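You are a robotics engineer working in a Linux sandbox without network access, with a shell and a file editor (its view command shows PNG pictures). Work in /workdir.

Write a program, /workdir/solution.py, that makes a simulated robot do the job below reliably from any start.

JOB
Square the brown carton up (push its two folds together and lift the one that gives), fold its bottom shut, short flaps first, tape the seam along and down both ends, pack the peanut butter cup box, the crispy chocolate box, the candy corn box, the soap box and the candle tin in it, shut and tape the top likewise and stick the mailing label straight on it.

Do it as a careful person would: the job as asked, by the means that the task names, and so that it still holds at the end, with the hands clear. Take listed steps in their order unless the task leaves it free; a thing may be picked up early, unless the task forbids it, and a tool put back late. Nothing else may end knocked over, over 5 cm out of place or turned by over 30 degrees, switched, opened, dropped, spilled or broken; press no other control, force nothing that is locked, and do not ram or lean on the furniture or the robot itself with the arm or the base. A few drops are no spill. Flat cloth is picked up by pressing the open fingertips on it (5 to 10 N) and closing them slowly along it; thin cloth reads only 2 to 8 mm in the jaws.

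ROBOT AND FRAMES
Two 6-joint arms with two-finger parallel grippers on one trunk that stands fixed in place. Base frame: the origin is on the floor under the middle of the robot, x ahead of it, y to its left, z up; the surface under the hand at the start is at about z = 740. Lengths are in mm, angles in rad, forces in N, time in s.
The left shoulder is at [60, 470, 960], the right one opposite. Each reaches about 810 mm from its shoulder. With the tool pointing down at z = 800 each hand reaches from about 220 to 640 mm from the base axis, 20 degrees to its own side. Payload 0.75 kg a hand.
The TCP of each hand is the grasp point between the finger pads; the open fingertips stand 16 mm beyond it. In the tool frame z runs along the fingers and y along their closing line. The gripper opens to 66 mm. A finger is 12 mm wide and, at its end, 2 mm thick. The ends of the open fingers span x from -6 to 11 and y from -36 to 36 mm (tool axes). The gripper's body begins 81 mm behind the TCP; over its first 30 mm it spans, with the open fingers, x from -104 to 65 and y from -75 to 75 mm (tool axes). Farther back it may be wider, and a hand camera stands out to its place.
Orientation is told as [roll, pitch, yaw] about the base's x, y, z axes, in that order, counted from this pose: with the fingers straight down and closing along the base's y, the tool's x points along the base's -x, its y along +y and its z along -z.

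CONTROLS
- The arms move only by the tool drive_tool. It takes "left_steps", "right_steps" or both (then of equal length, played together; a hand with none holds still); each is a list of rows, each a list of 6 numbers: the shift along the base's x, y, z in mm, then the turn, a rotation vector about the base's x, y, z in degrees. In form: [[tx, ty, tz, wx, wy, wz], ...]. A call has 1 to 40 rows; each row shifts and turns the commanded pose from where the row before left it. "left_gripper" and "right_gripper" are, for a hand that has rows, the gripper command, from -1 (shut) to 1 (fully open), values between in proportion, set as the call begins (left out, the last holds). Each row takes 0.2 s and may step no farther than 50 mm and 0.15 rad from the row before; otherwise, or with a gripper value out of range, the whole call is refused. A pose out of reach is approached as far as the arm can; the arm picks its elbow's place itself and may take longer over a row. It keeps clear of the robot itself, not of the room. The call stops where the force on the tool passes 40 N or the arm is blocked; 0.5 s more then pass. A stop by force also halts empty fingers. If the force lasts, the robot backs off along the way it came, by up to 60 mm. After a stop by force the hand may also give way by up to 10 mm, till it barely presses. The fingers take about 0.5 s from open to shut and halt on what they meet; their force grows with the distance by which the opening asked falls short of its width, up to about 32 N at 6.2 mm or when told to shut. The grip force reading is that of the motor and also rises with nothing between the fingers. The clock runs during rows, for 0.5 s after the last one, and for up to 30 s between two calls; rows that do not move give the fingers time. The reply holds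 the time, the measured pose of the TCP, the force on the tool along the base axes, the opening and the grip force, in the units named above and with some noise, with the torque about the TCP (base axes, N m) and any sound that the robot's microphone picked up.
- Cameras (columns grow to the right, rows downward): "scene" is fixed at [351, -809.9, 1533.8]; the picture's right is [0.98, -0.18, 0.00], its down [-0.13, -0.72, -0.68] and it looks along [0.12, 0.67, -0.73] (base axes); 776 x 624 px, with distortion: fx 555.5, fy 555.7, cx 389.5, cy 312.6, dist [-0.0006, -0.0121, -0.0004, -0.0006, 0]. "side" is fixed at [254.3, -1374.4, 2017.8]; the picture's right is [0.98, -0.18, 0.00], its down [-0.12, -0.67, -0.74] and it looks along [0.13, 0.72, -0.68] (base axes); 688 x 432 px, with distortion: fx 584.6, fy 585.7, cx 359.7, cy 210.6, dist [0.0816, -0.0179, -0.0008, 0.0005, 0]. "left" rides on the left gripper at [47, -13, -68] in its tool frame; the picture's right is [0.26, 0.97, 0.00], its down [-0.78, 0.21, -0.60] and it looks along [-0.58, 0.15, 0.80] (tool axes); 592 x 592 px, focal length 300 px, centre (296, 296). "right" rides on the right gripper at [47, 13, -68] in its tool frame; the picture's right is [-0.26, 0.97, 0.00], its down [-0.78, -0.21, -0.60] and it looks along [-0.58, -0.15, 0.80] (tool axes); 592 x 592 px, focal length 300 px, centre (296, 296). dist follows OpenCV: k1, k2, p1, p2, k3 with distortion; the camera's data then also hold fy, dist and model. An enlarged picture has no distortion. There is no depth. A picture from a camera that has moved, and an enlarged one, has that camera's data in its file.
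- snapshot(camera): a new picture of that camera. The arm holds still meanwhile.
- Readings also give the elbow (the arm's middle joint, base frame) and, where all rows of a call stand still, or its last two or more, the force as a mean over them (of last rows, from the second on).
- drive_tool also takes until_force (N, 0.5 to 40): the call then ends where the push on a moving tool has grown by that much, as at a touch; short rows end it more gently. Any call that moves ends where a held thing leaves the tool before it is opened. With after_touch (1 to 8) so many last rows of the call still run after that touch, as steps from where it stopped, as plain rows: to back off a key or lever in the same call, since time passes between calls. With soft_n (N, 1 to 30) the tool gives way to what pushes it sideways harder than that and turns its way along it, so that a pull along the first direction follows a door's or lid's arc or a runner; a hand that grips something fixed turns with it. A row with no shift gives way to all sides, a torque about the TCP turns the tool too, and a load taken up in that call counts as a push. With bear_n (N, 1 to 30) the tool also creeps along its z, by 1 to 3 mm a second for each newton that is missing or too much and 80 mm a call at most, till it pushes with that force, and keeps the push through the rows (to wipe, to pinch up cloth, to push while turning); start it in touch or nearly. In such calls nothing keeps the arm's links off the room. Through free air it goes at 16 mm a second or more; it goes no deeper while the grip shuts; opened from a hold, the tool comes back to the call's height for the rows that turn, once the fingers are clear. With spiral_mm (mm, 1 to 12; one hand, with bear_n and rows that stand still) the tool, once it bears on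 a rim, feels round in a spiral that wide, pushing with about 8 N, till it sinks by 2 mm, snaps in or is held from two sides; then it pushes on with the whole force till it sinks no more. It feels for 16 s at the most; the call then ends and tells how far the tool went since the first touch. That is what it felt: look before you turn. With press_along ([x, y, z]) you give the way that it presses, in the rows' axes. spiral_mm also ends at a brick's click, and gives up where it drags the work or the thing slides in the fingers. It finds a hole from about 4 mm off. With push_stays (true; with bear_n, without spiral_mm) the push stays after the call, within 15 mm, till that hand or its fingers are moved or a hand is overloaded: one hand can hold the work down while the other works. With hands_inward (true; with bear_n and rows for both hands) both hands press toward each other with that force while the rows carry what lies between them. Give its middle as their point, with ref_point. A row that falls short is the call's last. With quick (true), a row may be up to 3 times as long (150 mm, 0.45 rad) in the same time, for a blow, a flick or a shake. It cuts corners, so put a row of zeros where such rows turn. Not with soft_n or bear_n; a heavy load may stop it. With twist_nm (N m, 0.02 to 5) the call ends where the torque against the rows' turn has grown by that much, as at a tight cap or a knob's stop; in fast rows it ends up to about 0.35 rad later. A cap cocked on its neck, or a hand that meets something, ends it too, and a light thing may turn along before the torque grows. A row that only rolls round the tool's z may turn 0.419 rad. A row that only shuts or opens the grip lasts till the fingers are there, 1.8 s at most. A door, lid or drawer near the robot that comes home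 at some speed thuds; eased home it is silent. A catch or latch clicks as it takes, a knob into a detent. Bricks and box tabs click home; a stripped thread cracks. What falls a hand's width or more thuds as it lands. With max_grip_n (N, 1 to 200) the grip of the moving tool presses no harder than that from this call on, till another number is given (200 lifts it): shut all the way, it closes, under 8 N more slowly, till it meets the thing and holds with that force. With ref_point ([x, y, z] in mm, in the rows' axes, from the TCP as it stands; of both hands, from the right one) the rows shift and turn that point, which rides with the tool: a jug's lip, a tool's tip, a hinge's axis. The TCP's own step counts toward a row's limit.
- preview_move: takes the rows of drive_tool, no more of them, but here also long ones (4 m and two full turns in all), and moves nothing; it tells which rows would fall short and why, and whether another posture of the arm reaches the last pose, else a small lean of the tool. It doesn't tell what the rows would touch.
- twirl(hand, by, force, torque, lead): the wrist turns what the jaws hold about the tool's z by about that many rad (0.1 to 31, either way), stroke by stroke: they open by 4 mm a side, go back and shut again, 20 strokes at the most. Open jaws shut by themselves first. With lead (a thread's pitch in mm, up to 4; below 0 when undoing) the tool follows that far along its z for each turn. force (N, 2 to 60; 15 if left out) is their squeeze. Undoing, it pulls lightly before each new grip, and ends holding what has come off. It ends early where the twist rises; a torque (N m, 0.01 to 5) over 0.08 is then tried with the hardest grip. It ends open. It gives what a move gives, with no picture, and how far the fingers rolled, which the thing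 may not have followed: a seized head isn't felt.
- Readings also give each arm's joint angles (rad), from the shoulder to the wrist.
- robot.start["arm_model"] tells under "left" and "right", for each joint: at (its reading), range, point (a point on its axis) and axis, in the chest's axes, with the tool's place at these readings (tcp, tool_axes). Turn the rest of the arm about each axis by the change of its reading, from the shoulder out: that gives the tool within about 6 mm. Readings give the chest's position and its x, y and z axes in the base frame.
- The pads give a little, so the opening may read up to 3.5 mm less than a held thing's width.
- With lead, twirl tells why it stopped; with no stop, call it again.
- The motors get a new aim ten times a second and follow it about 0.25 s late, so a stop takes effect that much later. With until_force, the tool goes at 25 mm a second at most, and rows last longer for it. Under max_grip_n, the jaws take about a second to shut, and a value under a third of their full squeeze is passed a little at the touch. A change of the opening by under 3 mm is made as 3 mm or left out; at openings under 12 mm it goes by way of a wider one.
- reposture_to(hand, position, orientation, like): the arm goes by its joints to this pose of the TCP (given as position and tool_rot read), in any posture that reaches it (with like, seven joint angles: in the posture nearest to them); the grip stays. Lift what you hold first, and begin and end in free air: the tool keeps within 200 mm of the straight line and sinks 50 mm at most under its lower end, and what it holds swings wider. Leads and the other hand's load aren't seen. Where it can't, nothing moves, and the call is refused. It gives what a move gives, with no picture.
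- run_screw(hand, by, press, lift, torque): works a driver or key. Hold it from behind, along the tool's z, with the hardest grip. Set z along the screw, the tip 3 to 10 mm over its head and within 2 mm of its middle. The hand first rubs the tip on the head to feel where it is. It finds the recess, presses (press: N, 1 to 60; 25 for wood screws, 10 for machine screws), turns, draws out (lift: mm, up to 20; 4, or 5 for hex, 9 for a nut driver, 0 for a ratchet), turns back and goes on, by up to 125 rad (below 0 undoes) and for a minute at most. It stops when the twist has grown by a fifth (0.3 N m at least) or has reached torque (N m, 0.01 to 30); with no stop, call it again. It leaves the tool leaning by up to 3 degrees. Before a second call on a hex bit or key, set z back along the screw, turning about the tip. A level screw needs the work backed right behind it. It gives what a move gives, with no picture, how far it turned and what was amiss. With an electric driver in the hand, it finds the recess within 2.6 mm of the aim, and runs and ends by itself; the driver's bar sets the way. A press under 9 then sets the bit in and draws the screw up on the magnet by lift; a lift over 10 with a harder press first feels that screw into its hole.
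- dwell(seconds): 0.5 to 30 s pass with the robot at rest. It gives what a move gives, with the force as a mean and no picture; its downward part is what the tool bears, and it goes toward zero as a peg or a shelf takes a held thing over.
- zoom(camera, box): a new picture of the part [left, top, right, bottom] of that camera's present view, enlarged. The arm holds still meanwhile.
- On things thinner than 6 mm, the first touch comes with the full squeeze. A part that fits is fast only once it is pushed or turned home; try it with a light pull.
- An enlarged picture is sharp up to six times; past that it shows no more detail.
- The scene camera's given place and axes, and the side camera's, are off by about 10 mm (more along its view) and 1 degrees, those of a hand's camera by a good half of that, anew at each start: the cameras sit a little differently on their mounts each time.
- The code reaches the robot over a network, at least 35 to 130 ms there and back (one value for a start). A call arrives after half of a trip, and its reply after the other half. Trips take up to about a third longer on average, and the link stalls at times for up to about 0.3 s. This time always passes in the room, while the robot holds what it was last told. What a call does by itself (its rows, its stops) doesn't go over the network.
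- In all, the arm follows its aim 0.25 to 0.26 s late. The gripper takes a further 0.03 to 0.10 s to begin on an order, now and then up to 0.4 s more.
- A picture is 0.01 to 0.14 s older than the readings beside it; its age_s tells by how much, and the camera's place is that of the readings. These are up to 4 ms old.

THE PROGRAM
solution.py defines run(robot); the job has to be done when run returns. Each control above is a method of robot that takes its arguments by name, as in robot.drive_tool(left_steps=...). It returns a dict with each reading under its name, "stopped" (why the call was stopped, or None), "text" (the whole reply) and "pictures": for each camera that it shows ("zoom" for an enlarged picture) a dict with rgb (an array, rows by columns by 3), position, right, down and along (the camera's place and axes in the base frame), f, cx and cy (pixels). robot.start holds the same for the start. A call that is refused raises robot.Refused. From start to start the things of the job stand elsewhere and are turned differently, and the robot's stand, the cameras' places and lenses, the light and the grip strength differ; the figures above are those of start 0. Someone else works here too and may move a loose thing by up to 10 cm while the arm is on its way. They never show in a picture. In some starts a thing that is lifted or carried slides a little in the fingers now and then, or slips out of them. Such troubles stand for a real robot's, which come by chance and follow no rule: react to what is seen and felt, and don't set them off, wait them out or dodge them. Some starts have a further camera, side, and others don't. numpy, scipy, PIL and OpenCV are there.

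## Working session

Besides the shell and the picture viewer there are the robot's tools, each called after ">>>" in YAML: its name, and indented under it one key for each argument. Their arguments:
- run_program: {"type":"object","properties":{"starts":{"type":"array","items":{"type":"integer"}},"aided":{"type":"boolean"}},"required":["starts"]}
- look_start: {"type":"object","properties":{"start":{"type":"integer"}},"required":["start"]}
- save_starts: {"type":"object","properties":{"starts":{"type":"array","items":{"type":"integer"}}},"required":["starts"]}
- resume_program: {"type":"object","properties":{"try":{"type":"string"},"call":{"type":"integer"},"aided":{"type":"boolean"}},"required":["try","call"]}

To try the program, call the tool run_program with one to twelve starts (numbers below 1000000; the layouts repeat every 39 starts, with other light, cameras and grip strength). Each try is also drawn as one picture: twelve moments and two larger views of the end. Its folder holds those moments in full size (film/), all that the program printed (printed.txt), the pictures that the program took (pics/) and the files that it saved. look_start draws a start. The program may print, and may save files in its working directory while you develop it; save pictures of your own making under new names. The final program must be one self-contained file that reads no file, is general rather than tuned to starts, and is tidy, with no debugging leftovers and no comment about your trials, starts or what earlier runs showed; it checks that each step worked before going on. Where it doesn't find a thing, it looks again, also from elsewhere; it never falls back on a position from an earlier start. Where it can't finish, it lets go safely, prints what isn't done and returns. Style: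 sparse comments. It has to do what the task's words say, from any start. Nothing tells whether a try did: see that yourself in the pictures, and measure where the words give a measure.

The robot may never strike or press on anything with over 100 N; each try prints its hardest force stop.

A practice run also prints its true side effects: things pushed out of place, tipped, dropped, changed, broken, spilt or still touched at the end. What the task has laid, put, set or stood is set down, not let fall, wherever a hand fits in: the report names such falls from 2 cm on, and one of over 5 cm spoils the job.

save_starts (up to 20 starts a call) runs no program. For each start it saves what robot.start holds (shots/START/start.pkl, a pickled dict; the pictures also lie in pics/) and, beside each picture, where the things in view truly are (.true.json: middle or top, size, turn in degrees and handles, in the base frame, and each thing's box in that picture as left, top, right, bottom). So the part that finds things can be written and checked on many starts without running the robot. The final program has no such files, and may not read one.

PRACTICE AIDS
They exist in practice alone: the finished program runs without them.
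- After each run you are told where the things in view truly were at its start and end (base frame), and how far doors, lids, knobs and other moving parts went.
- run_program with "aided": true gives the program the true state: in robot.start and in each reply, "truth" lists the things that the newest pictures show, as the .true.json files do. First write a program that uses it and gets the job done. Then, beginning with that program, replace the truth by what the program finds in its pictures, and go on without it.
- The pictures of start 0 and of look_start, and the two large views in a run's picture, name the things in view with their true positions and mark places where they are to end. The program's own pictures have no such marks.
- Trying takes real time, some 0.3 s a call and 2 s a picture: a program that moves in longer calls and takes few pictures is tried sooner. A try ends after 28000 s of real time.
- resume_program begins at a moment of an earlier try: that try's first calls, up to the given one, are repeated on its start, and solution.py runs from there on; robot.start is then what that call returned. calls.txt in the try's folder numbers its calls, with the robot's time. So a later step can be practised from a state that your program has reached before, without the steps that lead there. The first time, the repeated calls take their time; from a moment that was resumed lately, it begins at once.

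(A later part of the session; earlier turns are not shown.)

View /workdir/v/a.png

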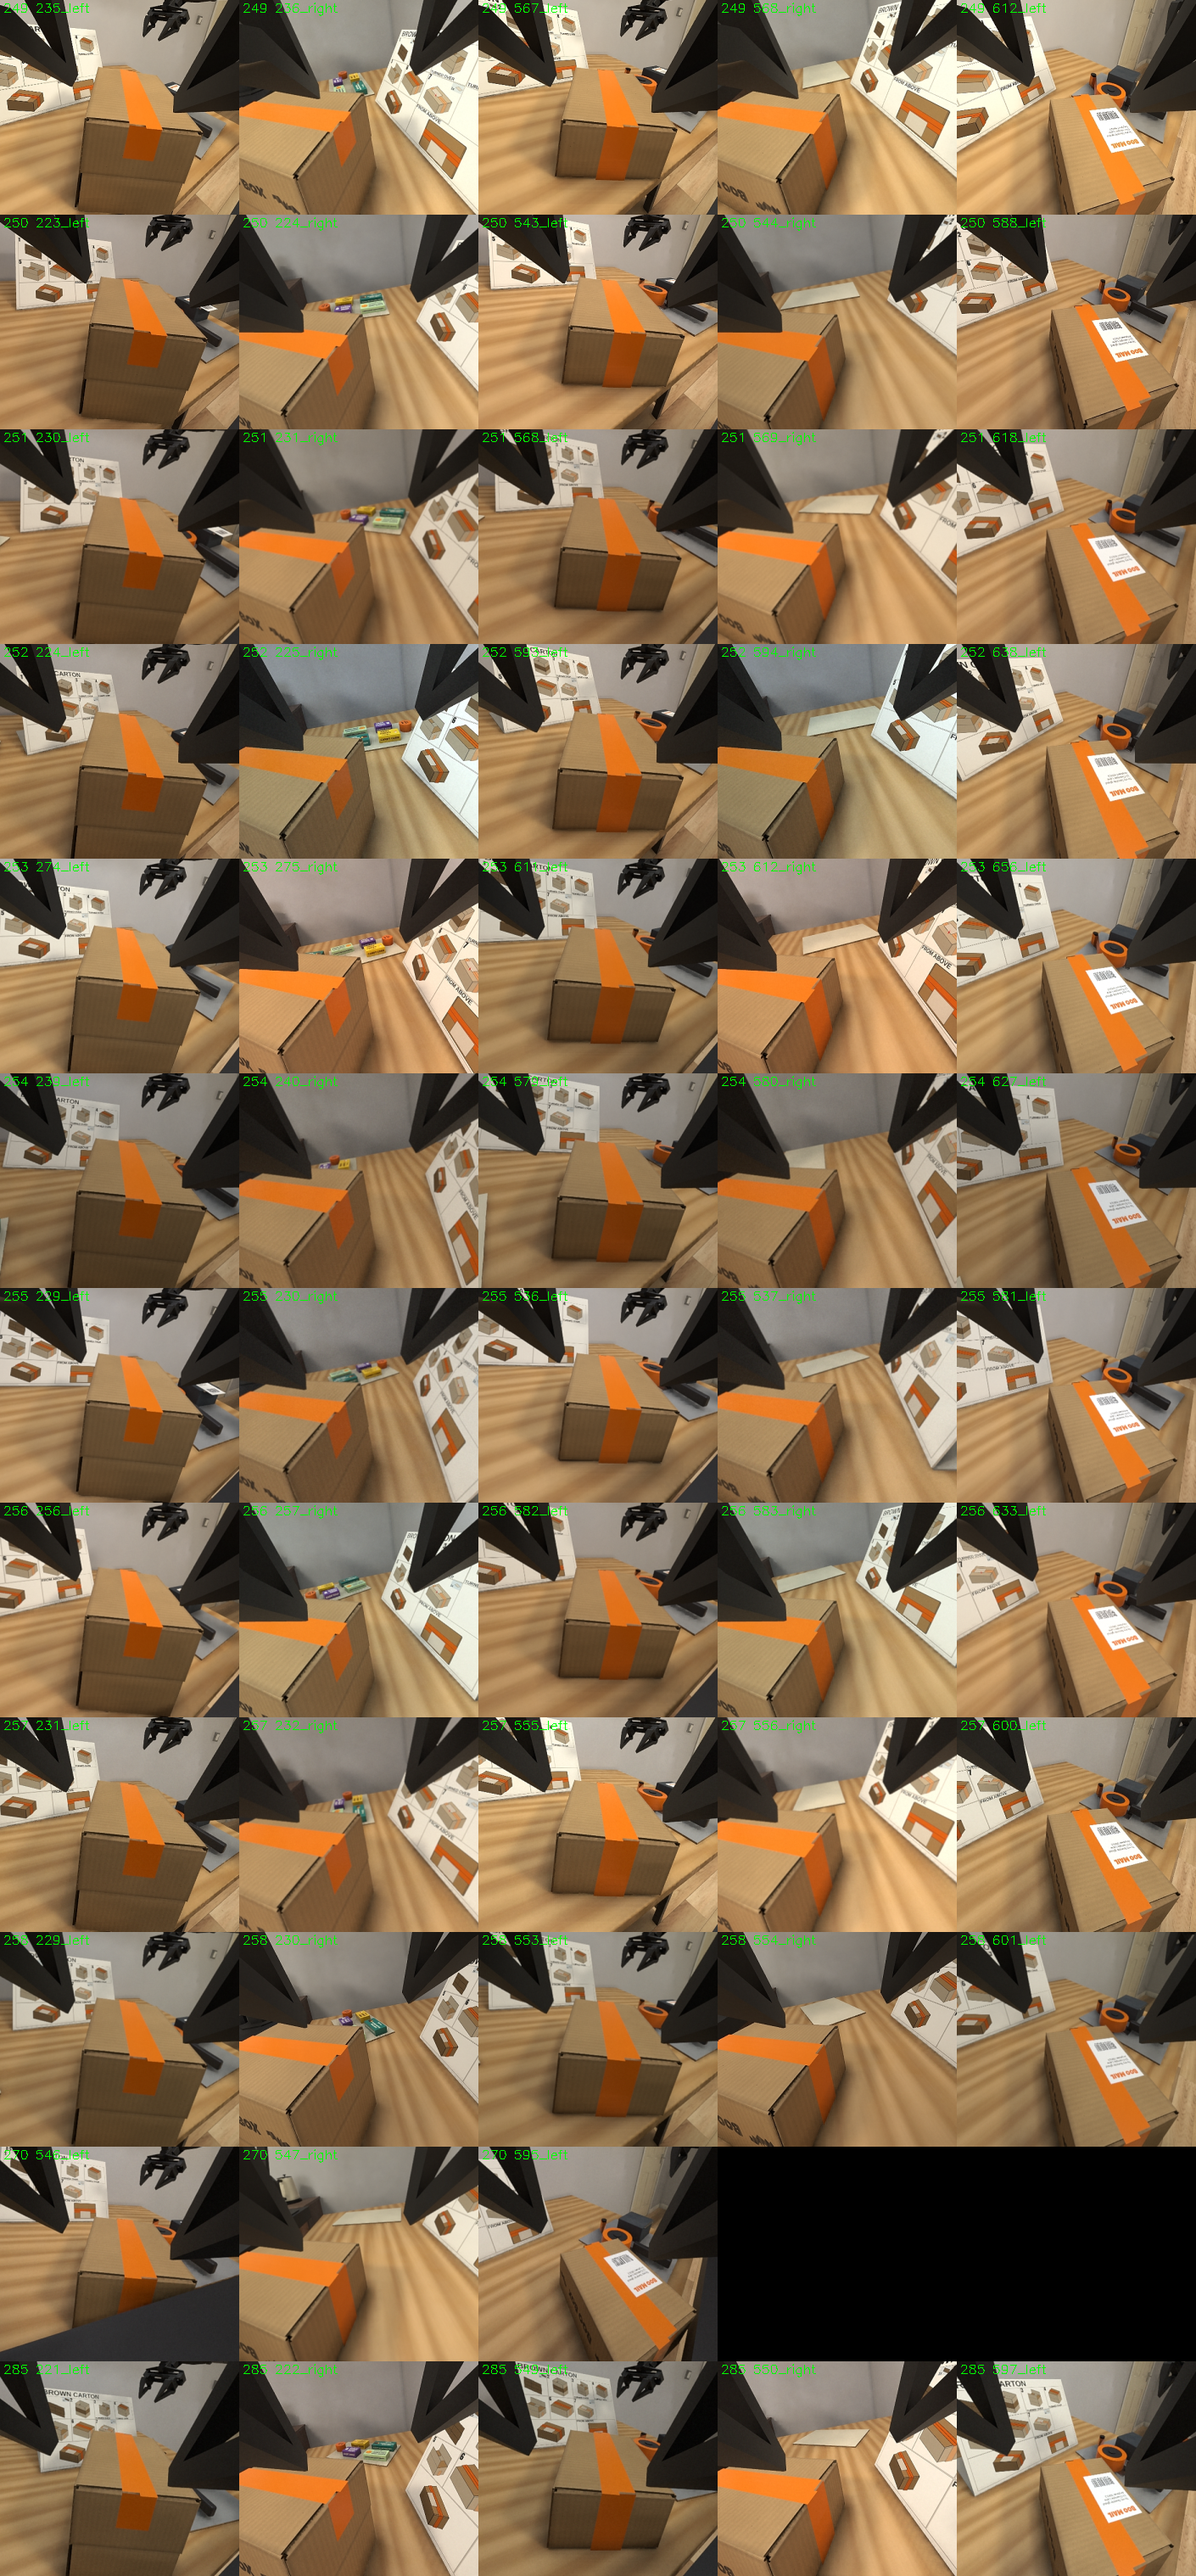

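>>> run_program:
  starts: [261,262,263,264,279,280,281,282,283,284,286,287]

```text
start 261: the program ran to its end; ended at 1120 s after 589 calls; force stops 0; side effects: none; picture: runs/143_start261/film.png
truly, at the start (base frame, mm): peanut butter cup box middle [475.0, 352.0, 760.0], turned -172.0 degrees; brown carton inside top [427.0, 110.0, 828.0], turned -116.0 degrees; crispy chocolate box middle [462.0, 445.0, 759.0], turned -170.0 degrees; candy corn box middle [608.0, 371.0, 761.0], turned -175.0 degrees; soap box middle [591.0, 462.0, 761.0], turned -172.0 degrees; candle tin middle [688.0, 437.0, 764.0], turned 98.0 degrees; mailing label middle [479.0, -468.0, 821.0], turned -82.0 degrees; brown carton back bottom flap middle [308.0, -21.0, 752.0], turned to 0.0 degrees (shut 90.0, open 0.0); brown carton back wall middle [392.0, -62.0, 752.0], turned to 178.0 degrees (shut 90.0, open 0.0); brown carton right bottom flap middle [296.0, -55.0, 745.0], turned to -0.0 degrees (shut 90.0, open 0.0); brown carton right wall middle [377.0, -94.0, 745.0], turned to 2.0 degrees (shut 90.0, open 0.0); brown carton back top flap middle [477.0, -104.0, 752.0], turned to 0.0 degrees (shut 90.0, open 0.0); brown carton right top flap middle [458.0, -133.0, 745.0], turned to -0.0 degrees (shut 90.0, open 0.0); brown carton front bottom flap middle [382.0, 131.0, 742.0], turned to 0.0 degrees (shut 90.0, open 0.0); brown carton left bottom flap middle [401.0, 161.0, 749.0], turned to 0.0 degrees (shut 90.0, open 0.0); brown carton left wall middle [482.0, 122.0, 749.0], turned to 2.0 degrees (shut 90.0, open 0.0)
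truly, at the end (base frame, mm): brown carton middle [436.0, 57.0, 792.0], turned -29.0 degrees; peanut butter cup box middle [348.0, -34.0, 761.0], turned 154.0 degrees; brown carton inside top [394.0, -18.0, 748.0], turned -29.0 degrees; crispy chocolate box middle [386.0, 28.0, 760.0], turned 150.0 degrees; candy corn box middle [388.0, 30.0, 788.0], turned 150.0 degrees; soap box middle [320.0, -10.0, 790.0], turned 149.0 degrees; candle tin middle [383.0, -49.0, 793.0], turned 47.0 degrees; mailing label middle [380.0, -57.0, 845.0], turned 60.0 degrees; brown carton back top flap middle [378.0, -59.0, 843.0], turned to 90.2 degrees (shut 90.0, open 0.0); brown carton left top flap middle [329.0, 20.0, 839.0], turned to 89.9 degrees (shut 90.0, open 0.0); brown carton front top flap middle [415.0, 20.0, 843.0], turned to 90.2 degrees (shut 90.0, open 0.0); brown carton back wall middle [357.0, -97.0, 792.0], turned to 92.2 degrees (shut 90.0, open 0.0); brown carton right top flap middle [464.0, -60.0, 837.0], turned to 93.5 degrees (shut 90.0, open 0.0); brown carton left wall middle [290.0, 40.0, 792.0], turned to 87.8 degrees (shut 90.0, open 0.0); brown carton right wall middle [503.0, -80.0, 792.0], turned to 87.8 degrees (shut 90.0, open 0.0); brown carton left bottom flap middle [329.0, 20.0, 745.0], turned to 89.7 degrees (shut 90.0, open 0.0)
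truly, parts that move: brown carton back bottom flap turns from 90 (shut) to 0 (open) degrees: 0 at the start, 0 to 90.4 on the way, 90 at the end; brown carton back wall turns from 90 (shut) to 0 (open) degrees: 178 at the start, 45 to 178 on the way, 92.2 at the end; brown carton right bottom flap turns from 90 (shut) to 0 (open) degrees: -0 at the start, -0 to 153.5 on the way, 89.7 at the end; brown carton right wall turns from 90 (shut) to 0 (open) degrees: 2 at the start, 2 to 135 on the way, 87.8 at the end; brown carton back top flap turns from 90 (shut) to 0 (open) degrees: 0 at the start, -0.5 to 90.3 on the way, 90.2 at the end; brown carton right top flap turns from 90 (shut) to 0 (open) degrees: -0 at the start, -0.4 to 154.1 on the way, 93.5 at the end; brown carton front bottom flap turns from 90 (shut) to 0 (open) degrees: 0 at the start, 0 to 90.5 on the way, 90 at the end; brown carton left bottom flap turns from 90 (shut) to 0 (open) degrees: 0 at the start, -0.6 to 154.8 on the way, 89.7 at the end
The label is 1.0 degrees off straight.
The job is done.

start 262: the program ran to its end; ended at 1143 s after 588 calls; force stops 0; side effects: none; picture: runs/143_start262/film.png
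truly, at the start (base frame, mm): brown carton middle [382.0, 215.0, 742.0], turned -97.0 degrees; peanut butter cup box middle [345.0, 498.0, 760.0], turned 164.0 degrees; brown carton inside top [338.0, 220.0, 828.0], turned -97.0 degrees; crispy chocolate box middle [371.0, 588.0, 759.0], turned 166.0 degrees; candy corn box middle [475.0, 462.0, 761.0], turned 161.0 degrees; soap box middle [496.0, 553.0, 761.0], turned 164.0 degrees; candle tin middle [575.0, 491.0, 764.0], turned 74.0 degrees; mailing label middle [435.0, -316.0, 821.0], turned -88.0 degrees; brown carton back bottom flap middle [269.0, 57.0, 752.0], turned to 0.0 degrees (shut 90.0, open 0.0); brown carton back wall middle [362.0, 46.0, 752.0], turned to 178.0 degrees (shut 90.0, open 0.0); brown carton back top flap middle [455.0, 35.0, 752.0], turned to 0.0 degrees (shut 90.0, open 0.0); brown carton right top flap middle [447.0, 1.0, 745.0], turned to -0.0 degrees (shut 90.0, open 0.0); brown carton front bottom flap middle [289.0, 226.0, 742.0], turned to 0.0 degrees (shut 90.0, open 0.0); brown carton left bottom flap middle [297.0, 260.0, 749.0], turned to 0.0 degrees (shut 90.0, open 0.0); treat board middle [449.0, 516.0, 743.0], turned 74.0 degrees; brown carton left wall middle [386.0, 250.0, 749.0], turned to 2.0 degrees (shut 90.0, open 0.0)
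truly, at the end (base frame, mm): brown carton middle [364.0, 116.0, 792.0], turned -20.0 degrees; peanut butter cup box middle [302.0, 9.0, 760.0], turned 162.0 degrees; brown carton inside top [334.0, 35.0, 748.0], turned -20.0 degrees; crispy chocolate box middle [312.0, 85.0, 760.0], turned 161.0 degrees; candy corn box middle [316.0, 85.0, 788.0], turned 161.0 degrees; soap box middle [269.0, 26.0, 791.0], turned 159.0 degrees; candle tin middle [334.0, 3.0, 791.0], turned 52.0 degrees; mailing label middle [326.0, -6.0, 845.0], turned 69.0 degrees; brown carton back top flap middle [325.0, -8.0, 843.0], turned to 90.2 degrees (shut 90.0, open 0.0); brown carton front top flap middle [349.0, 76.0, 843.0], turned to 90.2 degrees (shut 90.0, open 0.0); brown carton left top flap middle [264.0, 63.0, 839.0], turned to 89.9 degrees (shut 90.0, open 0.0); brown carton back wall middle [310.0, -49.0, 792.0], turned to 92.2 degrees (shut 90.0, open 0.0); brown carton right top flap middle [410.0, 5.0, 838.0], turned to 92.0 degrees (shut 90.0, open 0.0); brown carton left wall middle [223.0, 76.0, 792.0], turned to 87.8 degrees (shut 90.0, open 0.0); black tape gun middle [426.0, -175.0, 775.0], turned 2.0 degrees; brown carton right wall middle [451.0, -9.0, 792.0], turned to 87.8 degrees (shut 90.0, open 0.0)
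truly, parts that move: brown carton back bottom flap turns from 90 (shut) to 0 (open) degrees: 0 at the start, 0 to 90.5 on the way, 90 at the end; brown carton back wall turns from 90 (shut) to 0 (open) degrees: 178 at the start, 45 to 178 on the way, 92.2 at the end; brown carton back top flap turns from 90 (shut) to 0 (open) degrees: 0 at the start, -1.8 to 90.3 on the way, 90.2 at the end; brown carton right top flap turns from 90 (shut) to 0 (open) degrees: -0 at the start, -0 to 152 on the way, 92 at the end; brown carton front bottom flap turns from 90 (shut) to 0 (open) degrees: 0 at the start, 0 to 90.4 on the way, 90 at the end; brown carton left bottom flap turns from 90 (shut) to 0 (open) degrees: 0 at the start, -3.4 to 155.5 on the way, 89.7 at the end; brown carton left wall turns from 90 (shut) to 0 (open) degrees: 2 at the start, 2 to 135 on the way, 87.8 at the end; brown carton left top flap turns from 90 (shut) to 0 (open) degrees: 0 at the start, 0 to 103.4 on the way, 89.9 at the end
Trying to pack the crispy chocolate box: stopped in row 5 (left hand): the held thing left the tool; the commanded pose is now the measured one
The label is 0.7 degrees off straight.
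The job is done.

start 263: the program ran to its end; ended at 1176 s after 639 calls; force stops 0; side effects: none; picture: runs/143_start263/film.png
truly, at the start (base frame, mm): brown carton middle [439.0, 75.0, 742.0], turned -90.0 degrees; peanut butter cup box middle [608.0, 418.0, 760.0], turned 15.0 degrees; brown carton inside top [394.0, 75.0, 828.0], turned -90.0 degrees; crispy chocolate box middle [632.0, 328.0, 759.0], turned 17.0 degrees; candy corn box middle [477.0, 382.0, 761.0], turned 12.0 degrees; soap box middle [507.0, 293.0, 761.0], turned 15.0 degrees; candle tin middle [407.0, 305.0, 764.0], turned -75.0 degrees; mailing label middle [464.0, -469.0, 821.0], turned -90.0 degrees; brown carton back bottom flap middle [345.0, -95.0, 752.0], turned to 0.0 degrees (shut 90.0, open 0.0); brown carton back wall middle [439.0, -95.0, 752.0], turned to 178.0 degrees (shut 90.0, open 0.0); brown carton front bottom flap middle [345.0, 75.0, 742.0], turned to 0.0 degrees (shut 90.0, open 0.0); brown carton left bottom flap middle [349.0, 110.0, 749.0], turned to 0.0 degrees (shut 90.0, open 0.0); brown carton back top flap middle [533.0, -95.0, 752.0], turned to 0.0 degrees (shut 90.0, open 0.0); brown carton left wall middle [439.0, 110.0, 749.0], turned to 2.0 degrees (shut 90.0, open 0.0); treat board middle [528.0, 349.0, 743.0], turned -75.0 degrees; brown carton front top flap middle [533.0, 75.0, 742.0], turned to 0.0 degrees (shut 90.0, open 0.0)
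truly, at the end (base frame, mm): brown carton middle [387.0, 91.0, 792.0], turned -24.0 degrees; crispy chocolate box middle [336.0, 61.0, 760.0], turned -25.0 degrees; candy corn box middle [331.0, 62.0, 788.0], turned -23.0 degrees; candle tin middle [347.0, -21.0, 791.0], turned -73.0 degrees; mailing label middle [464.0, -469.0, 821.0], turned -90.0 degrees; brown carton back top flap middle [336.0, -39.0, 869.0], turned to 53.3 degrees (shut 90.0, open 0.0); brown carton front top flap middle [373.0, 59.0, 869.0], turned to 52.7 degrees (shut 90.0, open 0.0); brown carton left top flap middle [283.0, 44.0, 840.0], turned to 88.9 degrees (shut 90.0, open 0.0); brown carton back wall middle [322.0, -70.0, 792.0], turned to 92.2 degrees (shut 90.0, open 0.0); brown carton right top flap middle [426.0, -23.0, 838.0], turned to 92.1 degrees (shut 90.0, open 0.0); brown carton left wall middle [243.0, 60.0, 792.0], turned to 87.8 degrees (shut 90.0, open 0.0); brown carton right wall middle [466.0, -39.0, 792.0], turned to 87.8 degrees (shut 90.0, open 0.0); brown carton back bottom flap middle [340.0, -31.0, 742.0], turned to 90.0 degrees (shut 90.0, open 0.0); brown carton left bottom flap middle [283.0, 44.0, 745.0], turned to 89.7 degrees (shut 90.0, open 0.0); brown carton front bottom flap middle [369.0, 51.0, 742.0], turned to 90.0 degrees (shut 90.0, open 0.0); black tape gun middle [548.0, -117.0, 819.0], turned -52.0 degrees
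truly, parts that move: brown carton back bottom flap turns from 90 (shut) to 0 (open) degrees: 0 at the start, 0 to 90.5 on the way, 90 at the end; brown carton back wall turns from 90 (shut) to 0 (open) degrees: 178 at the start, 45 to 178 on the way, 92.2 at the end; brown carton front bottom flap turns from 90 (shut) to 0 (open) degrees: 0 at the start, 0 to 90.5 on the way, 90 at the end; brown carton left bottom flap turns from 90 (shut) to 0 (open) degrees: 0 at the start, -1.3 to 155.2 on the way, 89.7 at the end; brown carton back top flap turns from 90 (shut) to 0 (open) degrees: 0 at the start, -1.6 to 90.3 on the way, 53.3 at the end; brown carton left wall turns from 90 (shut) to 0 (open) degrees: 2 at the start, 2 to 135 on the way, 87.8 at the end; brown carton front top flap turns from 90 (shut) to 0 (open) degrees: 0 at the start, 0 to 90.3 on the way, 52.7 at the end; brown carton right wall turns from 90 (shut) to 0 (open) degrees: 2 at the start, 2 to 92.4 on the way, 87.8 at the end
Trying to tape the top: stopped in row 25 (right hand): the held thing left the tool; the commanded pose is now the measured one
Trying to tape the top: the tape gun is not to be seen
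Trying to tape the top: the tape gun is not to be seen
Trying to tape the top: the tape gun is not to be seen
Trying to tape the top: the tape gun is not to be seen
Trying to tape the top: the tape gun is not to be seen
Trying to tape the top: the tape gun is not to be seen
Not done: tape the top, lay the label on it, press the label down.

start 264: the program ran to its end; ended at 1104 s after 554 calls; force stops 0; side effects: none; picture: runs/143_start264/film.png
truly, at the start (base frame, mm): brown carton middle [439.0, 75.0, 742.0], turned -90.0 degrees; peanut butter cup box middle [393.0, 330.0, 760.0], turned -157.0 degrees; brown carton inside top [394.0, 75.0, 828.0], turned -90.0 degrees; crispy chocolate box middle [357.0, 415.0, 759.0], turned -155.0 degrees; candy corn box middle [517.0, 382.0, 761.0], turned -160.0 degrees; soap box middle [476.0, 466.0, 761.0], turned -157.0 degrees; candle tin middle [577.0, 467.0, 764.0], turned 113.0 degrees; mailing label middle [464.0, -469.0, 821.0], turned -90.0 degrees; brown carton front bottom flap middle [345.0, 75.0, 742.0], turned to 0.0 degrees (shut 90.0, open 0.0); brown carton left bottom flap middle [349.0, 110.0, 749.0], turned to 0.0 degrees (shut 90.0, open 0.0); brown carton back bottom flap middle [345.0, -95.0, 752.0], turned to 0.0 degrees (shut 90.0, open 0.0); brown carton left wall middle [439.0, 110.0, 749.0], turned to 2.0 degrees (shut 90.0, open 0.0); brown carton back wall middle [439.0, -95.0, 752.0], turned to 178.0 degrees (shut 90.0, open 0.0); brown carton right bottom flap middle [349.0, -130.0, 745.0], turned to -0.0 degrees (shut 90.0, open 0.0); brown carton right wall middle [439.0, -130.0, 745.0], turned to 2.0 degrees (shut 90.0, open 0.0); brown carton front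 top flap middle [533.0, 75.0, 742.0], turned to 0.0 degrees (shut 90.0, open 0.0)
truly, at the end (base frame, mm): brown carton middle [436.0, 55.0, 792.0], turned -32.0 degrees; peanut butter cup box middle [349.0, -36.0, 761.0], turned 150.0 degrees; brown carton inside top [391.0, -19.0, 748.0], turned -32.0 degrees; candy corn box middle [378.0, 31.0, 788.0], turned 150.0 degrees; soap box middle [321.0, -18.0, 792.0], turned 148.0 degrees; candle tin middle [383.0, -54.0, 790.0], turned 83.0 degrees; mailing label middle [375.0, -56.0, 845.0], turned 58.0 degrees; brown carton back top flap middle [373.0, -59.0, 843.0], turned to 90.2 degrees (shut 90.0, open 0.0); brown carton left top flap middle [327.0, 22.0, 839.0], turned to 89.9 degrees (shut 90.0, open 0.0); brown carton front top flap middle [414.0, 18.0, 843.0], turned to 90.2 degrees (shut 90.0, open 0.0); brown carton back wall middle [350.0, -96.0, 792.0], turned to 92.2 degrees (shut 90.0, open 0.0); brown carton right top flap middle [459.0, -63.0, 835.0], turned to 94.9 degrees (shut 90.0, open 0.0); brown carton left wall middle [290.0, 44.0, 792.0], turned to 87.8 degrees (shut 90.0, open 0.0); brown carton right wall middle [497.0, -85.0, 792.0], turned to 87.8 degrees (shut 90.0, open 0.0); brown carton left bottom flap middle [327.0, 22.0, 745.0], turned to 89.7 degrees (shut 90.0, open 0.0); brown carton back bottom flap middle [373.0, -59.0, 742.0], turned to 90.0 degrees (shut 90.0, open 0.0)
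truly, parts that move: brown carton front bottom flap turns from 90 (shut) to 0 (open) degrees: 0 at the start, 0 to 90.6 on the way, 90 at the end; brown carton left bottom flap turns from 90 (shut) to 0 (open) degrees: 0 at the start, -0.7 to 154.8 on the way, 89.7 at the end; brown carton back bottom flap turns from 90 (shut) to 0 (open) degrees: 0 at the start, 0 to 90.6 on the way, 90 at the end; brown carton left wall turns from 90 (shut) to 0 (open) degrees: 2 at the start, 2 to 135 on the way, 87.8 at the end; brown carton back wall turns from 90 (shut) to 0 (open) degrees: 178 at the start, 45 to 178 on the way, 92.2 at the end; brown carton right bottom flap turns from 90 (shut) to 0 (open) degrees: -0 at the start, -0.4 to 156.7 on the way, 91.2 at the end; brown carton right wall turns from 90 (shut) to 0 (open) degrees: 2 at the start, 2 to 135 on the way, 87.8 at the end; brown carton front top flap turns from 90 (shut) to 0 (open) degrees: 0 at the start, -0.2 to 90.3 on the way, 90.2 at the end
The label is 0.3 degrees off straight.
The job is done.

start 279: the program ran to its end; ended at 1136 s after 574 calls; force stops 0; side effects: none; picture: runs/143_start279/film.png
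truly, at the start (base frame, mm): brown carton middle [483.0, 37.0, 742.0], turned -93.0 degrees; peanut butter cup box middle [678.0, 377.0, 760.0], turned -36.0 degrees; brown carton inside top [439.0, 40.0, 829.0], turned -93.0 degrees; crispy chocolate box middle [624.0, 302.0, 759.0], turned -34.0 degrees; candy corn box middle [568.0, 456.0, 761.0], turned -39.0 degrees; soap box middle [518.0, 377.0, 761.0], turned -36.0 degrees; candle tin middle [465.0, 463.0, 764.0], turned -126.0 degrees; mailing label middle [503.0, -470.0, 821.0], turned -98.0 degrees; brown carton back bottom flap middle [380.0, -127.0, 752.0], turned to 0.0 degrees (shut 90.0, open 0.0); brown carton front bottom flap middle [389.0, 42.0, 742.0], turned to -0.0 degrees (shut 90.0, open 0.0); brown carton left bottom flap middle [395.0, 77.0, 749.0], turned to 0.0 degrees (shut 90.0, open 0.0); brown carton right bottom flap middle [381.0, -162.0, 745.0], turned to 0.2 degrees (shut 90.0, open 0.0); brown carton back wall middle [473.0, -133.0, 752.0], turned to 178.0 degrees (shut 90.0, open 0.0); brown carton left wall middle [485.0, 72.0, 749.0], turned to 2.0 degrees (shut 90.0, open 0.0); brown carton right wall middle [471.0, -168.0, 745.0], turned to 2.0 degrees (shut 90.0, open 0.0); brown carton back top flap middle [567.0, -138.0, 752.0], turned to 0.0 degrees (shut 90.0, open 0.0)
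truly, at the end (base frame, mm): brown carton middle [492.0, 13.0, 792.0], turned -37.0 degrees; peanut butter cup box middle [398.0, -69.0, 761.0], turned -34.0 degrees; brown carton inside top [440.0, -57.0, 748.0], turned -37.0 degrees; crispy chocolate box middle [434.0, -2.0, 760.0], turned -37.0 degrees; candy corn box middle [430.0, 0.0, 788.0], turned -36.0 degrees; soap box middle [375.0, -47.0, 792.0], turned -35.0 degrees; candle tin middle [429.0, -88.0, 791.0], turned -160.0 degrees; mailing label middle [419.0, -92.0, 845.0], turned 54.0 degrees; brown carton left top flap middle [380.0, -10.0, 839.0], turned to 89.9 degrees (shut 90.0, open 0.0); brown carton back top flap middle [419.0, -95.0, 843.0], turned to 90.2 degrees (shut 90.0, open 0.0); brown carton front top flap middle [466.0, -22.0, 843.0], turned to 90.2 degrees (shut 90.0, open 0.0); brown carton back wall middle [393.0, -130.0, 792.0], turned to 92.2 degrees (shut 90.0, open 0.0); brown carton left wall middle [344.0, 14.0, 792.0], turned to 87.8 degrees (shut 90.0, open 0.0); brown carton right top flap middle [505.0, -107.0, 836.0], turned to 94.3 degrees (shut 90.0, open 0.0); brown carton right wall middle [540.0, -131.0, 792.0], turned to 87.8 degrees (shut 90.0, open 0.0); brown carton left bottom flap middle [380.0, -10.0, 745.0], turned to 89.7 degrees (shut 90.0, open 0.0)
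truly, parts that move: brown carton back bottom flap turns from 90 (shut) to 0 (open) degrees: 0 at the start, -0.1 to 90.6 on the way, 90 at the end; brown carton front bottom flap turns from 90 (shut) to 0 (open) degrees: -0 at the start, -0 to 90.6 on the way, 90 at the end; brown carton left bottom flap turns from 90 (shut) to 0 (open) degrees: 0 at the start, -0.4 to 156.1 on the way, 89.7 at the end; brown carton right bottom flap turns from 90 (shut) to 0 (open) degrees: 0.2 at the start, 0.1 to 155.9 on the way, 90.7 at the end; brown carton back wall turns from 90 (shut) to 0 (open) degrees: 178 at the start, 45 to 178 on the way, 92.2 at the end; brown carton left wall turns from 90 (shut) to 0 (open) degrees: 2 at the start, 2 to 135 on the way, 87.8 at the end; brown carton right wall turns from 90 (shut) to 0 (open) degrees: 2 at the start, 2 to 135 on the way, 87.8 at the end; brown carton back top flap turns from 90 (shut) to 0 (open) degrees: 0 at the start, 0 to 90.3 on the way, 90.2 at the end
The label is 0.3 degrees off straight.
The job is done.

start 280: the program ran to its end; ended at 1133 s after 587 calls; force stops 0; side effects: none; picture: runs/143_start280/film.png
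truly, at the start (base frame, mm): brown carton middle [409.0, 48.0, 742.0], turned -81.0 degrees; peanut butter cup box middle [497.0, 298.0, 760.0], turned -79.0 degrees; brown carton inside top [365.0, 41.0, 828.0], turned -81.0 degrees; crispy chocolate box middle [406.0, 281.0, 759.0], turned -77.0 degrees; candy corn box middle [472.0, 431.0, 761.0], turned -82.0 degrees; soap box middle [381.0, 408.0, 761.0], turned -79.0 degrees; candle tin middle [401.0, 507.0, 764.0], turned -169.0 degrees; mailing label middle [451.0, -493.0, 821.0], turned -86.0 degrees; brown carton left bottom flap middle [315.0, 69.0, 749.0], turned to 0.0 degrees (shut 90.0, open 0.0); brown carton front bottom flap middle [316.0, 34.0, 742.0], turned to 0.0 degrees (shut 90.0, open 0.0); brown carton left wall middle [404.0, 83.0, 749.0], turned to 2.0 degrees (shut 90.0, open 0.0); brown carton back bottom flap middle [343.0, -134.0, 752.0], turned to 0.0 degrees (shut 90.0, open 0.0); brown carton back wall middle [435.0, -120.0, 752.0], turned to 178.0 degrees (shut 90.0, open 0.0); treat board middle [435.0, 383.0, 743.0], turned -169.0 degrees; brown carton left top flap middle [493.0, 97.0, 749.0], turned to 0.0 degrees (shut 90.0, open 0.0); brown carton front top flap middle [502.0, 63.0, 742.0], turned to 0.0 degrees (shut 90.0, open 0.0)
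truly, at the end (base frame, mm): brown carton middle [439.0, 54.0, 792.0], turned -31.0 degrees; peanut butter cup box middle [355.0, -37.0, 761.0], turned -30.0 degrees; brown carton inside top [395.0, -20.0, 748.0], turned -31.0 degrees; crispy chocolate box middle [380.0, 31.0, 760.0], turned -31.0 degrees; candy corn box middle [382.0, 31.0, 788.0], turned -30.0 degrees; soap box middle [326.0, -18.0, 792.0], turned -29.0 degrees; candle tin middle [387.0, -52.0, 791.0], turned 154.0 degrees; mailing label middle [382.0, -59.0, 845.0], turned 58.0 degrees; brown carton back top flap middle [378.0, -61.0, 843.0], turned to 90.2 degrees (shut 90.0, open 0.0); brown carton left top flap middle [331.0, 20.0, 839.0], turned to 89.9 degrees (shut 90.0, open 0.0); brown carton front top flap middle [417.0, 17.0, 843.0], turned to 90.2 degrees (shut 90.0, open 0.0); brown carton back wall middle [356.0, -98.0, 792.0], turned to 92.2 degrees (shut 90.0, open 0.0); brown carton right top flap middle [464.0, -64.0, 836.0], turned to 93.8 degrees (shut 90.0, open 0.0); brown carton left wall middle [293.0, 41.0, 792.0], turned to 87.8 degrees (shut 90.0, open 0.0); brown carton right wall middle [502.0, -84.0, 792.0], turned to 87.8 degrees (shut 90.0, open 0.0); brown carton left bottom flap middle [331.0, 20.0, 745.0], turned to 89.7 degrees (shut 90.0, open 0.0)
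truly, parts that move: brown carton left bottom flap turns from 90 (shut) to 0 (open) degrees: 0 at the start, -0.7 to 151.1 on the way, 89.7 at the end; brown carton front bottom flap turns from 90 (shut) to 0 (open) degrees: 0 at the start, 0 to 90.5 on the way, 90 at the end; brown carton left wall turns from 90 (shut) to 0 (open) degrees: 2 at the start, 2 to 135 on the way, 87.8 at the end; brown carton back bottom flap turns from 90 (shut) to 0 (open) degrees: 0 at the start, 0 to 90.4 on the way, 90 at the end; brown carton back wall turns from 90 (shut) to 0 (open) degrees: 178 at the start, 45 to 178 on the way, 92.2 at the end; brown carton left top flap turns from 90 (shut) to 0 (open) degrees: 0 at the start, -0.8 to 101.7 on the way, 89.9 at the end; brown carton front top flap turns from 90 (shut) to 0 (open) degrees: 0 at the start, -0.1 to 90.3 on the way, 90.2 at the end; brown carton back top flap turns from 90 (shut) to 0 (open) degrees: 0 at the start, 0 to 90.3 on the way, 90.2 at the end
The label is 0.3 degrees off straight.
The job is done.

start 281: the program ran to its end; ended at 1110 s after 572 calls; force stops 0; side effects: none; picture: runs/143_start281/film.png
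truly, at the start (base frame, mm): brown carton middle [362.0, 100.0, 742.0], turned -101.0 degrees; peanut butter cup box middle [638.0, 424.0, 760.0], turned -38.0 degrees; brown carton inside top [318.0, 108.0, 829.0], turned -101.0 degrees; crispy chocolate box middle [581.0, 350.0, 759.0], turned -36.0 degrees; candy corn box middle [531.0, 506.0, 761.0], turned -41.0 degrees; soap box middle [478.0, 429.0, 761.0], turned -38.0 degrees; candle tin middle [427.0, 516.0, 764.0], turned -128.0 degrees; mailing label middle [418.0, -412.0, 821.0], turned -95.0 degrees; brown carton back wall middle [330.0, -67.0, 752.0], turned to 178.0 degrees (shut 90.0, open 0.0); brown carton back top flap middle [422.0, -85.0, 752.0], turned to 0.0 degrees (shut 90.0, open 0.0); brown carton right wall middle [324.0, -102.0, 745.0], turned to 2.0 degrees (shut 90.0, open 0.0); brown carton back bottom flap middle [238.0, -49.0, 752.0], turned to 0.0 degrees (shut 90.0, open 0.0); brown carton left wall middle [369.0, 134.0, 749.0], turned to 2.0 degrees (shut 90.0, open 0.0); brown carton front top flap middle [454.0, 82.0, 742.0], turned to 0.0 degrees (shut 90.0, open 0.0); brown carton front bottom flap middle [270.0, 117.0, 742.0], turned to 0.1 degrees (shut 90.0, open 0.0); brown carton left top flap middle [457.0, 117.0, 749.0], turned to 0.0 degrees (shut 90.0, open 0.0)
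truly, at the end (base frame, mm): brown carton middle [422.0, 70.0, 792.0], turned -29.0 degrees; peanut butter cup box middle [342.0, -26.0, 761.0], turned -26.0 degrees; brown carton inside top [381.0, -6.0, 748.0], turned -29.0 degrees; crispy chocolate box middle [367.0, 45.0, 760.0], turned -28.0 degrees; candy corn box middle [364.0, 45.0, 788.0], turned -27.0 degrees; soap box middle [310.0, -10.0, 792.0], turned -28.0 degrees; candle tin middle [372.0, -41.0, 791.0], turned -162.0 degrees; mailing label middle [367.0, -45.0, 845.0], turned 61.0 degrees; brown carton back top flap middle [366.0, -47.0, 843.0], turned to 90.2 degrees (shut 90.0, open 0.0); brown carton left top flap middle [315.0, 31.0, 839.0], turned to 89.9 degrees (shut 90.0, open 0.0); brown carton front top flap middle [402.0, 32.0, 843.0], turned to 90.2 degrees (shut 90.0, open 0.0); brown carton back wall middle [345.0, -85.0, 792.0], turned to 92.2 degrees (shut 90.0, open 0.0); brown carton right top flap middle [452.0, -46.0, 836.0], turned to 93.7 degrees (shut 90.0, open 0.0); brown carton left wall middle [277.0, 51.0, 792.0], turned to 87.8 degrees (shut 90.0, open 0.0); black tape gun middle [426.0, -273.0, 775.0], turned -6.0 degrees; brown carton right wall middle [491.0, -66.0, 792.0], turned to 87.8 degrees (shut 90.0, open 0.0)
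truly, parts that move: brown carton back wall turns from 90 (shut) to 0 (open) degrees: 178 at the start, 45 to 178 on the way, 92.2 at the end; brown carton back top flap turns from 90 (shut) to 0 (open) degrees: 0 at the start, 0 to 90.3 on the way, 90.2 at the end; brown carton right wall turns from 90 (shut) to 0 (open) degrees: 2 at the start, 2 to 135 on the way, 87.8 at the end; brown carton back bottom flap turns from 90 (shut) to 0 (open) degrees: 0 at the start, 0 to 90.5 on the way, 90 at the end; brown carton left wall turns from 90 (shut) to 0 (open) degrees: 2 at the start, 2 to 135 on the way, 87.8 at the end; brown carton front top flap turns from 90 (shut) to 0 (open) degrees: 0 at the start, -0.2 to 90.3 on the way, 90.2 at the end; brown carton front bottom flap turns from 90 (shut) to 0 (open) degrees: 0.1 at the start, 0.1 to 90.5 on the way, 90 at the end; brown carton left top flap turns from 90 (shut) to 0 (open) degrees: 0 at the start, 0 to 101.8 on the way, 89.9 at the end
The label is 0.3 degrees off straight.
The job is done.

start 282: the program ran to its end; ended at 1158 s after 575 calls; force stops 0; side effects: none; picture: runs/143_start282/film.png
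truly, at the start (base frame, mm): brown carton middle [440.0, 94.0, 742.0], turned -110.0 degrees; peanut butter cup box middle [446.0, 312.0, 760.0], turned -161.0 degrees; brown carton inside top [398.0, 109.0, 828.0], turned -110.0 degrees; crispy chocolate box middle [416.0, 400.0, 759.0], turned -159.0 degrees; candy corn box middle [574.0, 356.0, 761.0], turned -164.0 degrees; soap box middle [539.0, 442.0, 761.0], turned -161.0 degrees; candle tin middle [639.0, 437.0, 764.0], turned 109.0 degrees; mailing label middle [502.0, -467.0, 821.0], turned -73.0 degrees; brown carton left bottom flap middle [367.0, 157.0, 749.0], turned to 0.0 degrees (shut 90.0, open 0.0); brown carton back bottom flap middle [295.0, -35.0, 752.0], turned to 0.0 degrees (shut 90.0, open 0.0); brown carton right bottom flap middle [287.0, -69.0, 745.0], turned to -0.0 degrees (shut 90.0, open 0.0); brown carton front bottom flap middle [352.0, 125.0, 742.0], turned to 0.0 degrees (shut 90.0, open 0.0); brown carton back wall middle [383.0, -66.0, 752.0], turned to 178.0 degrees (shut 90.0, open 0.0); treat board middle [521.0, 386.0, 743.0], turned 109.0 degrees; brown carton left wall middle [452.0, 127.0, 749.0], turned to 2.0 degrees (shut 90.0, open 0.0); brown carton right wall middle [371.0, -99.0, 745.0], turned to 2.0 degrees (shut 90.0, open 0.0)
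truly, at the end (base frame, mm): brown carton middle [436.0, 52.0, 792.0], turned -32.0 degrees; peanut butter cup box middle [346.0, -42.0, 761.0], turned 149.0 degrees; brown carton inside top [389.0, -21.0, 748.0], turned -32.0 degrees; crispy chocolate box middle [374.0, 29.0, 760.0], turned 148.0 degrees; candy corn box middle [379.0, 30.0, 788.0], turned 148.0 degrees; soap box middle [321.0, -16.0, 792.0], turned 148.0 degrees; candle tin middle [378.0, -53.0, 791.0], turned 81.0 degrees; mailing label middle [374.0, -58.0, 845.0], turned 58.0 degrees; brown carton left top flap middle [326.0, 20.0, 839.0], turned to 89.9 degrees (shut 90.0, open 0.0); brown carton back top flap middle [372.0, -61.0, 843.0], turned to 90.2 degrees (shut 90.0, open 0.0); brown carton front top flap middle [413.0, 16.0, 843.0], turned to 90.2 degrees (shut 90.0, open 0.0); brown carton back wall middle [349.0, -98.0, 792.0], turned to 92.2 degrees (shut 90.0, open 0.0); brown carton right top flap middle [458.0, -66.0, 835.0], turned to 94.9 degrees (shut 90.0, open 0.0); brown carton left wall middle [289.0, 42.0, 792.0], turned to 87.8 degrees (shut 90.0, open 0.0); brown carton right wall middle [495.0, -88.0, 792.0], turned to 87.8 degrees (shut 90.0, open 0.0); brown carton left bottom flap middle [326.0, 20.0, 745.0], turned to 89.7 degrees (shut 90.0, open 0.0)
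truly, parts that move: brown carton left bottom flap turns from 90 (shut) to 0 (open) degrees: 0 at the start, -0.6 to 156.4 on the way, 89.7 at the end; brown carton back bottom flap turns from 90 (shut) to 0 (open) degrees: 0 at the start, 0 to 90.5 on the way, 90 at the end; brown carton right bottom flap turns from 90 (shut) to 0 (open) degrees: -0 at the start, -0.9 to 156.1 on the way, 90.6 at the end; brown carton front bottom flap turns from 90 (shut) to 0 (open) degrees: 0 at the start, 0 to 90.5 on the way, 90 at the end; brown carton back wall turns from 90 (shut) to 0 (open) degrees: 178 at the start, 45 to 178 on the way, 92.2 at the end; brown carton left wall turns from 90 (shut) to 0 (open) degrees: 2 at the start, 2 to 135 on the way, 87.8 at the end; brown carton right wall turns from 90 (shut) to 0 (open) degrees: 2 at the start, 2 to 135 on the way, 87.8 at the end; brown carton right top flap turns from 90 (shut) to 0 (open) degrees: -0 at the start, -0.2 to 156.7 on the way, 94.9 at the end
The label is 0.0 degrees off straight.
The job is done.

start 283: the program ran to its end; ended at 1099 s after 557 calls; force stops 0; side effects: none; picture: runs/143_start283/film.png
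truly, at the start (base frame, mm): brown carton middle [401.0, 53.0, 742.0], turned -95.0 degrees; peanut butter cup box middle [482.0, 500.0, 760.0], turned 61.0 degrees; brown carton inside top [357.0, 57.0, 828.0], turned -95.0 degrees; crispy chocolate box middle [564.0, 455.0, 759.0], turned 63.0 degrees; candy corn box middle [417.0, 382.0, 761.0], turned 58.0 degrees; soap box middle [501.0, 341.0, 761.0], turned 61.0 degrees; candle tin middle [423.0, 278.0, 764.0], turned -29.0 degrees; mailing label middle [477.0, -487.0, 821.0], turned -88.0 degrees; brown carton back wall middle [385.0, -116.0, 752.0], turned to 178.0 degrees (shut 90.0, open 0.0); brown carton back bottom flap middle [292.0, -108.0, 752.0], turned to 0.0 degrees (shut 90.0, open 0.0); brown carton right wall middle [382.0, -152.0, 745.0], turned to 2.0 degrees (shut 90.0, open 0.0); brown carton front bottom flap middle [308.0, 62.0, 742.0], turned to 0.0 degrees (shut 90.0, open 0.0); brown carton back top flap middle [479.0, -125.0, 752.0], turned to 0.0 degrees (shut 90.0, open 0.0); brown carton left wall middle [404.0, 88.0, 749.0], turned to 2.0 degrees (shut 90.0, open 0.0); brown carton left bottom flap middle [315.0, 96.0, 749.0], turned to 0.0 degrees (shut 90.0, open 0.0); brown carton right top flap middle [471.0, -160.0, 745.0], turned to -0.0 degrees (shut 90.0, open 0.0)
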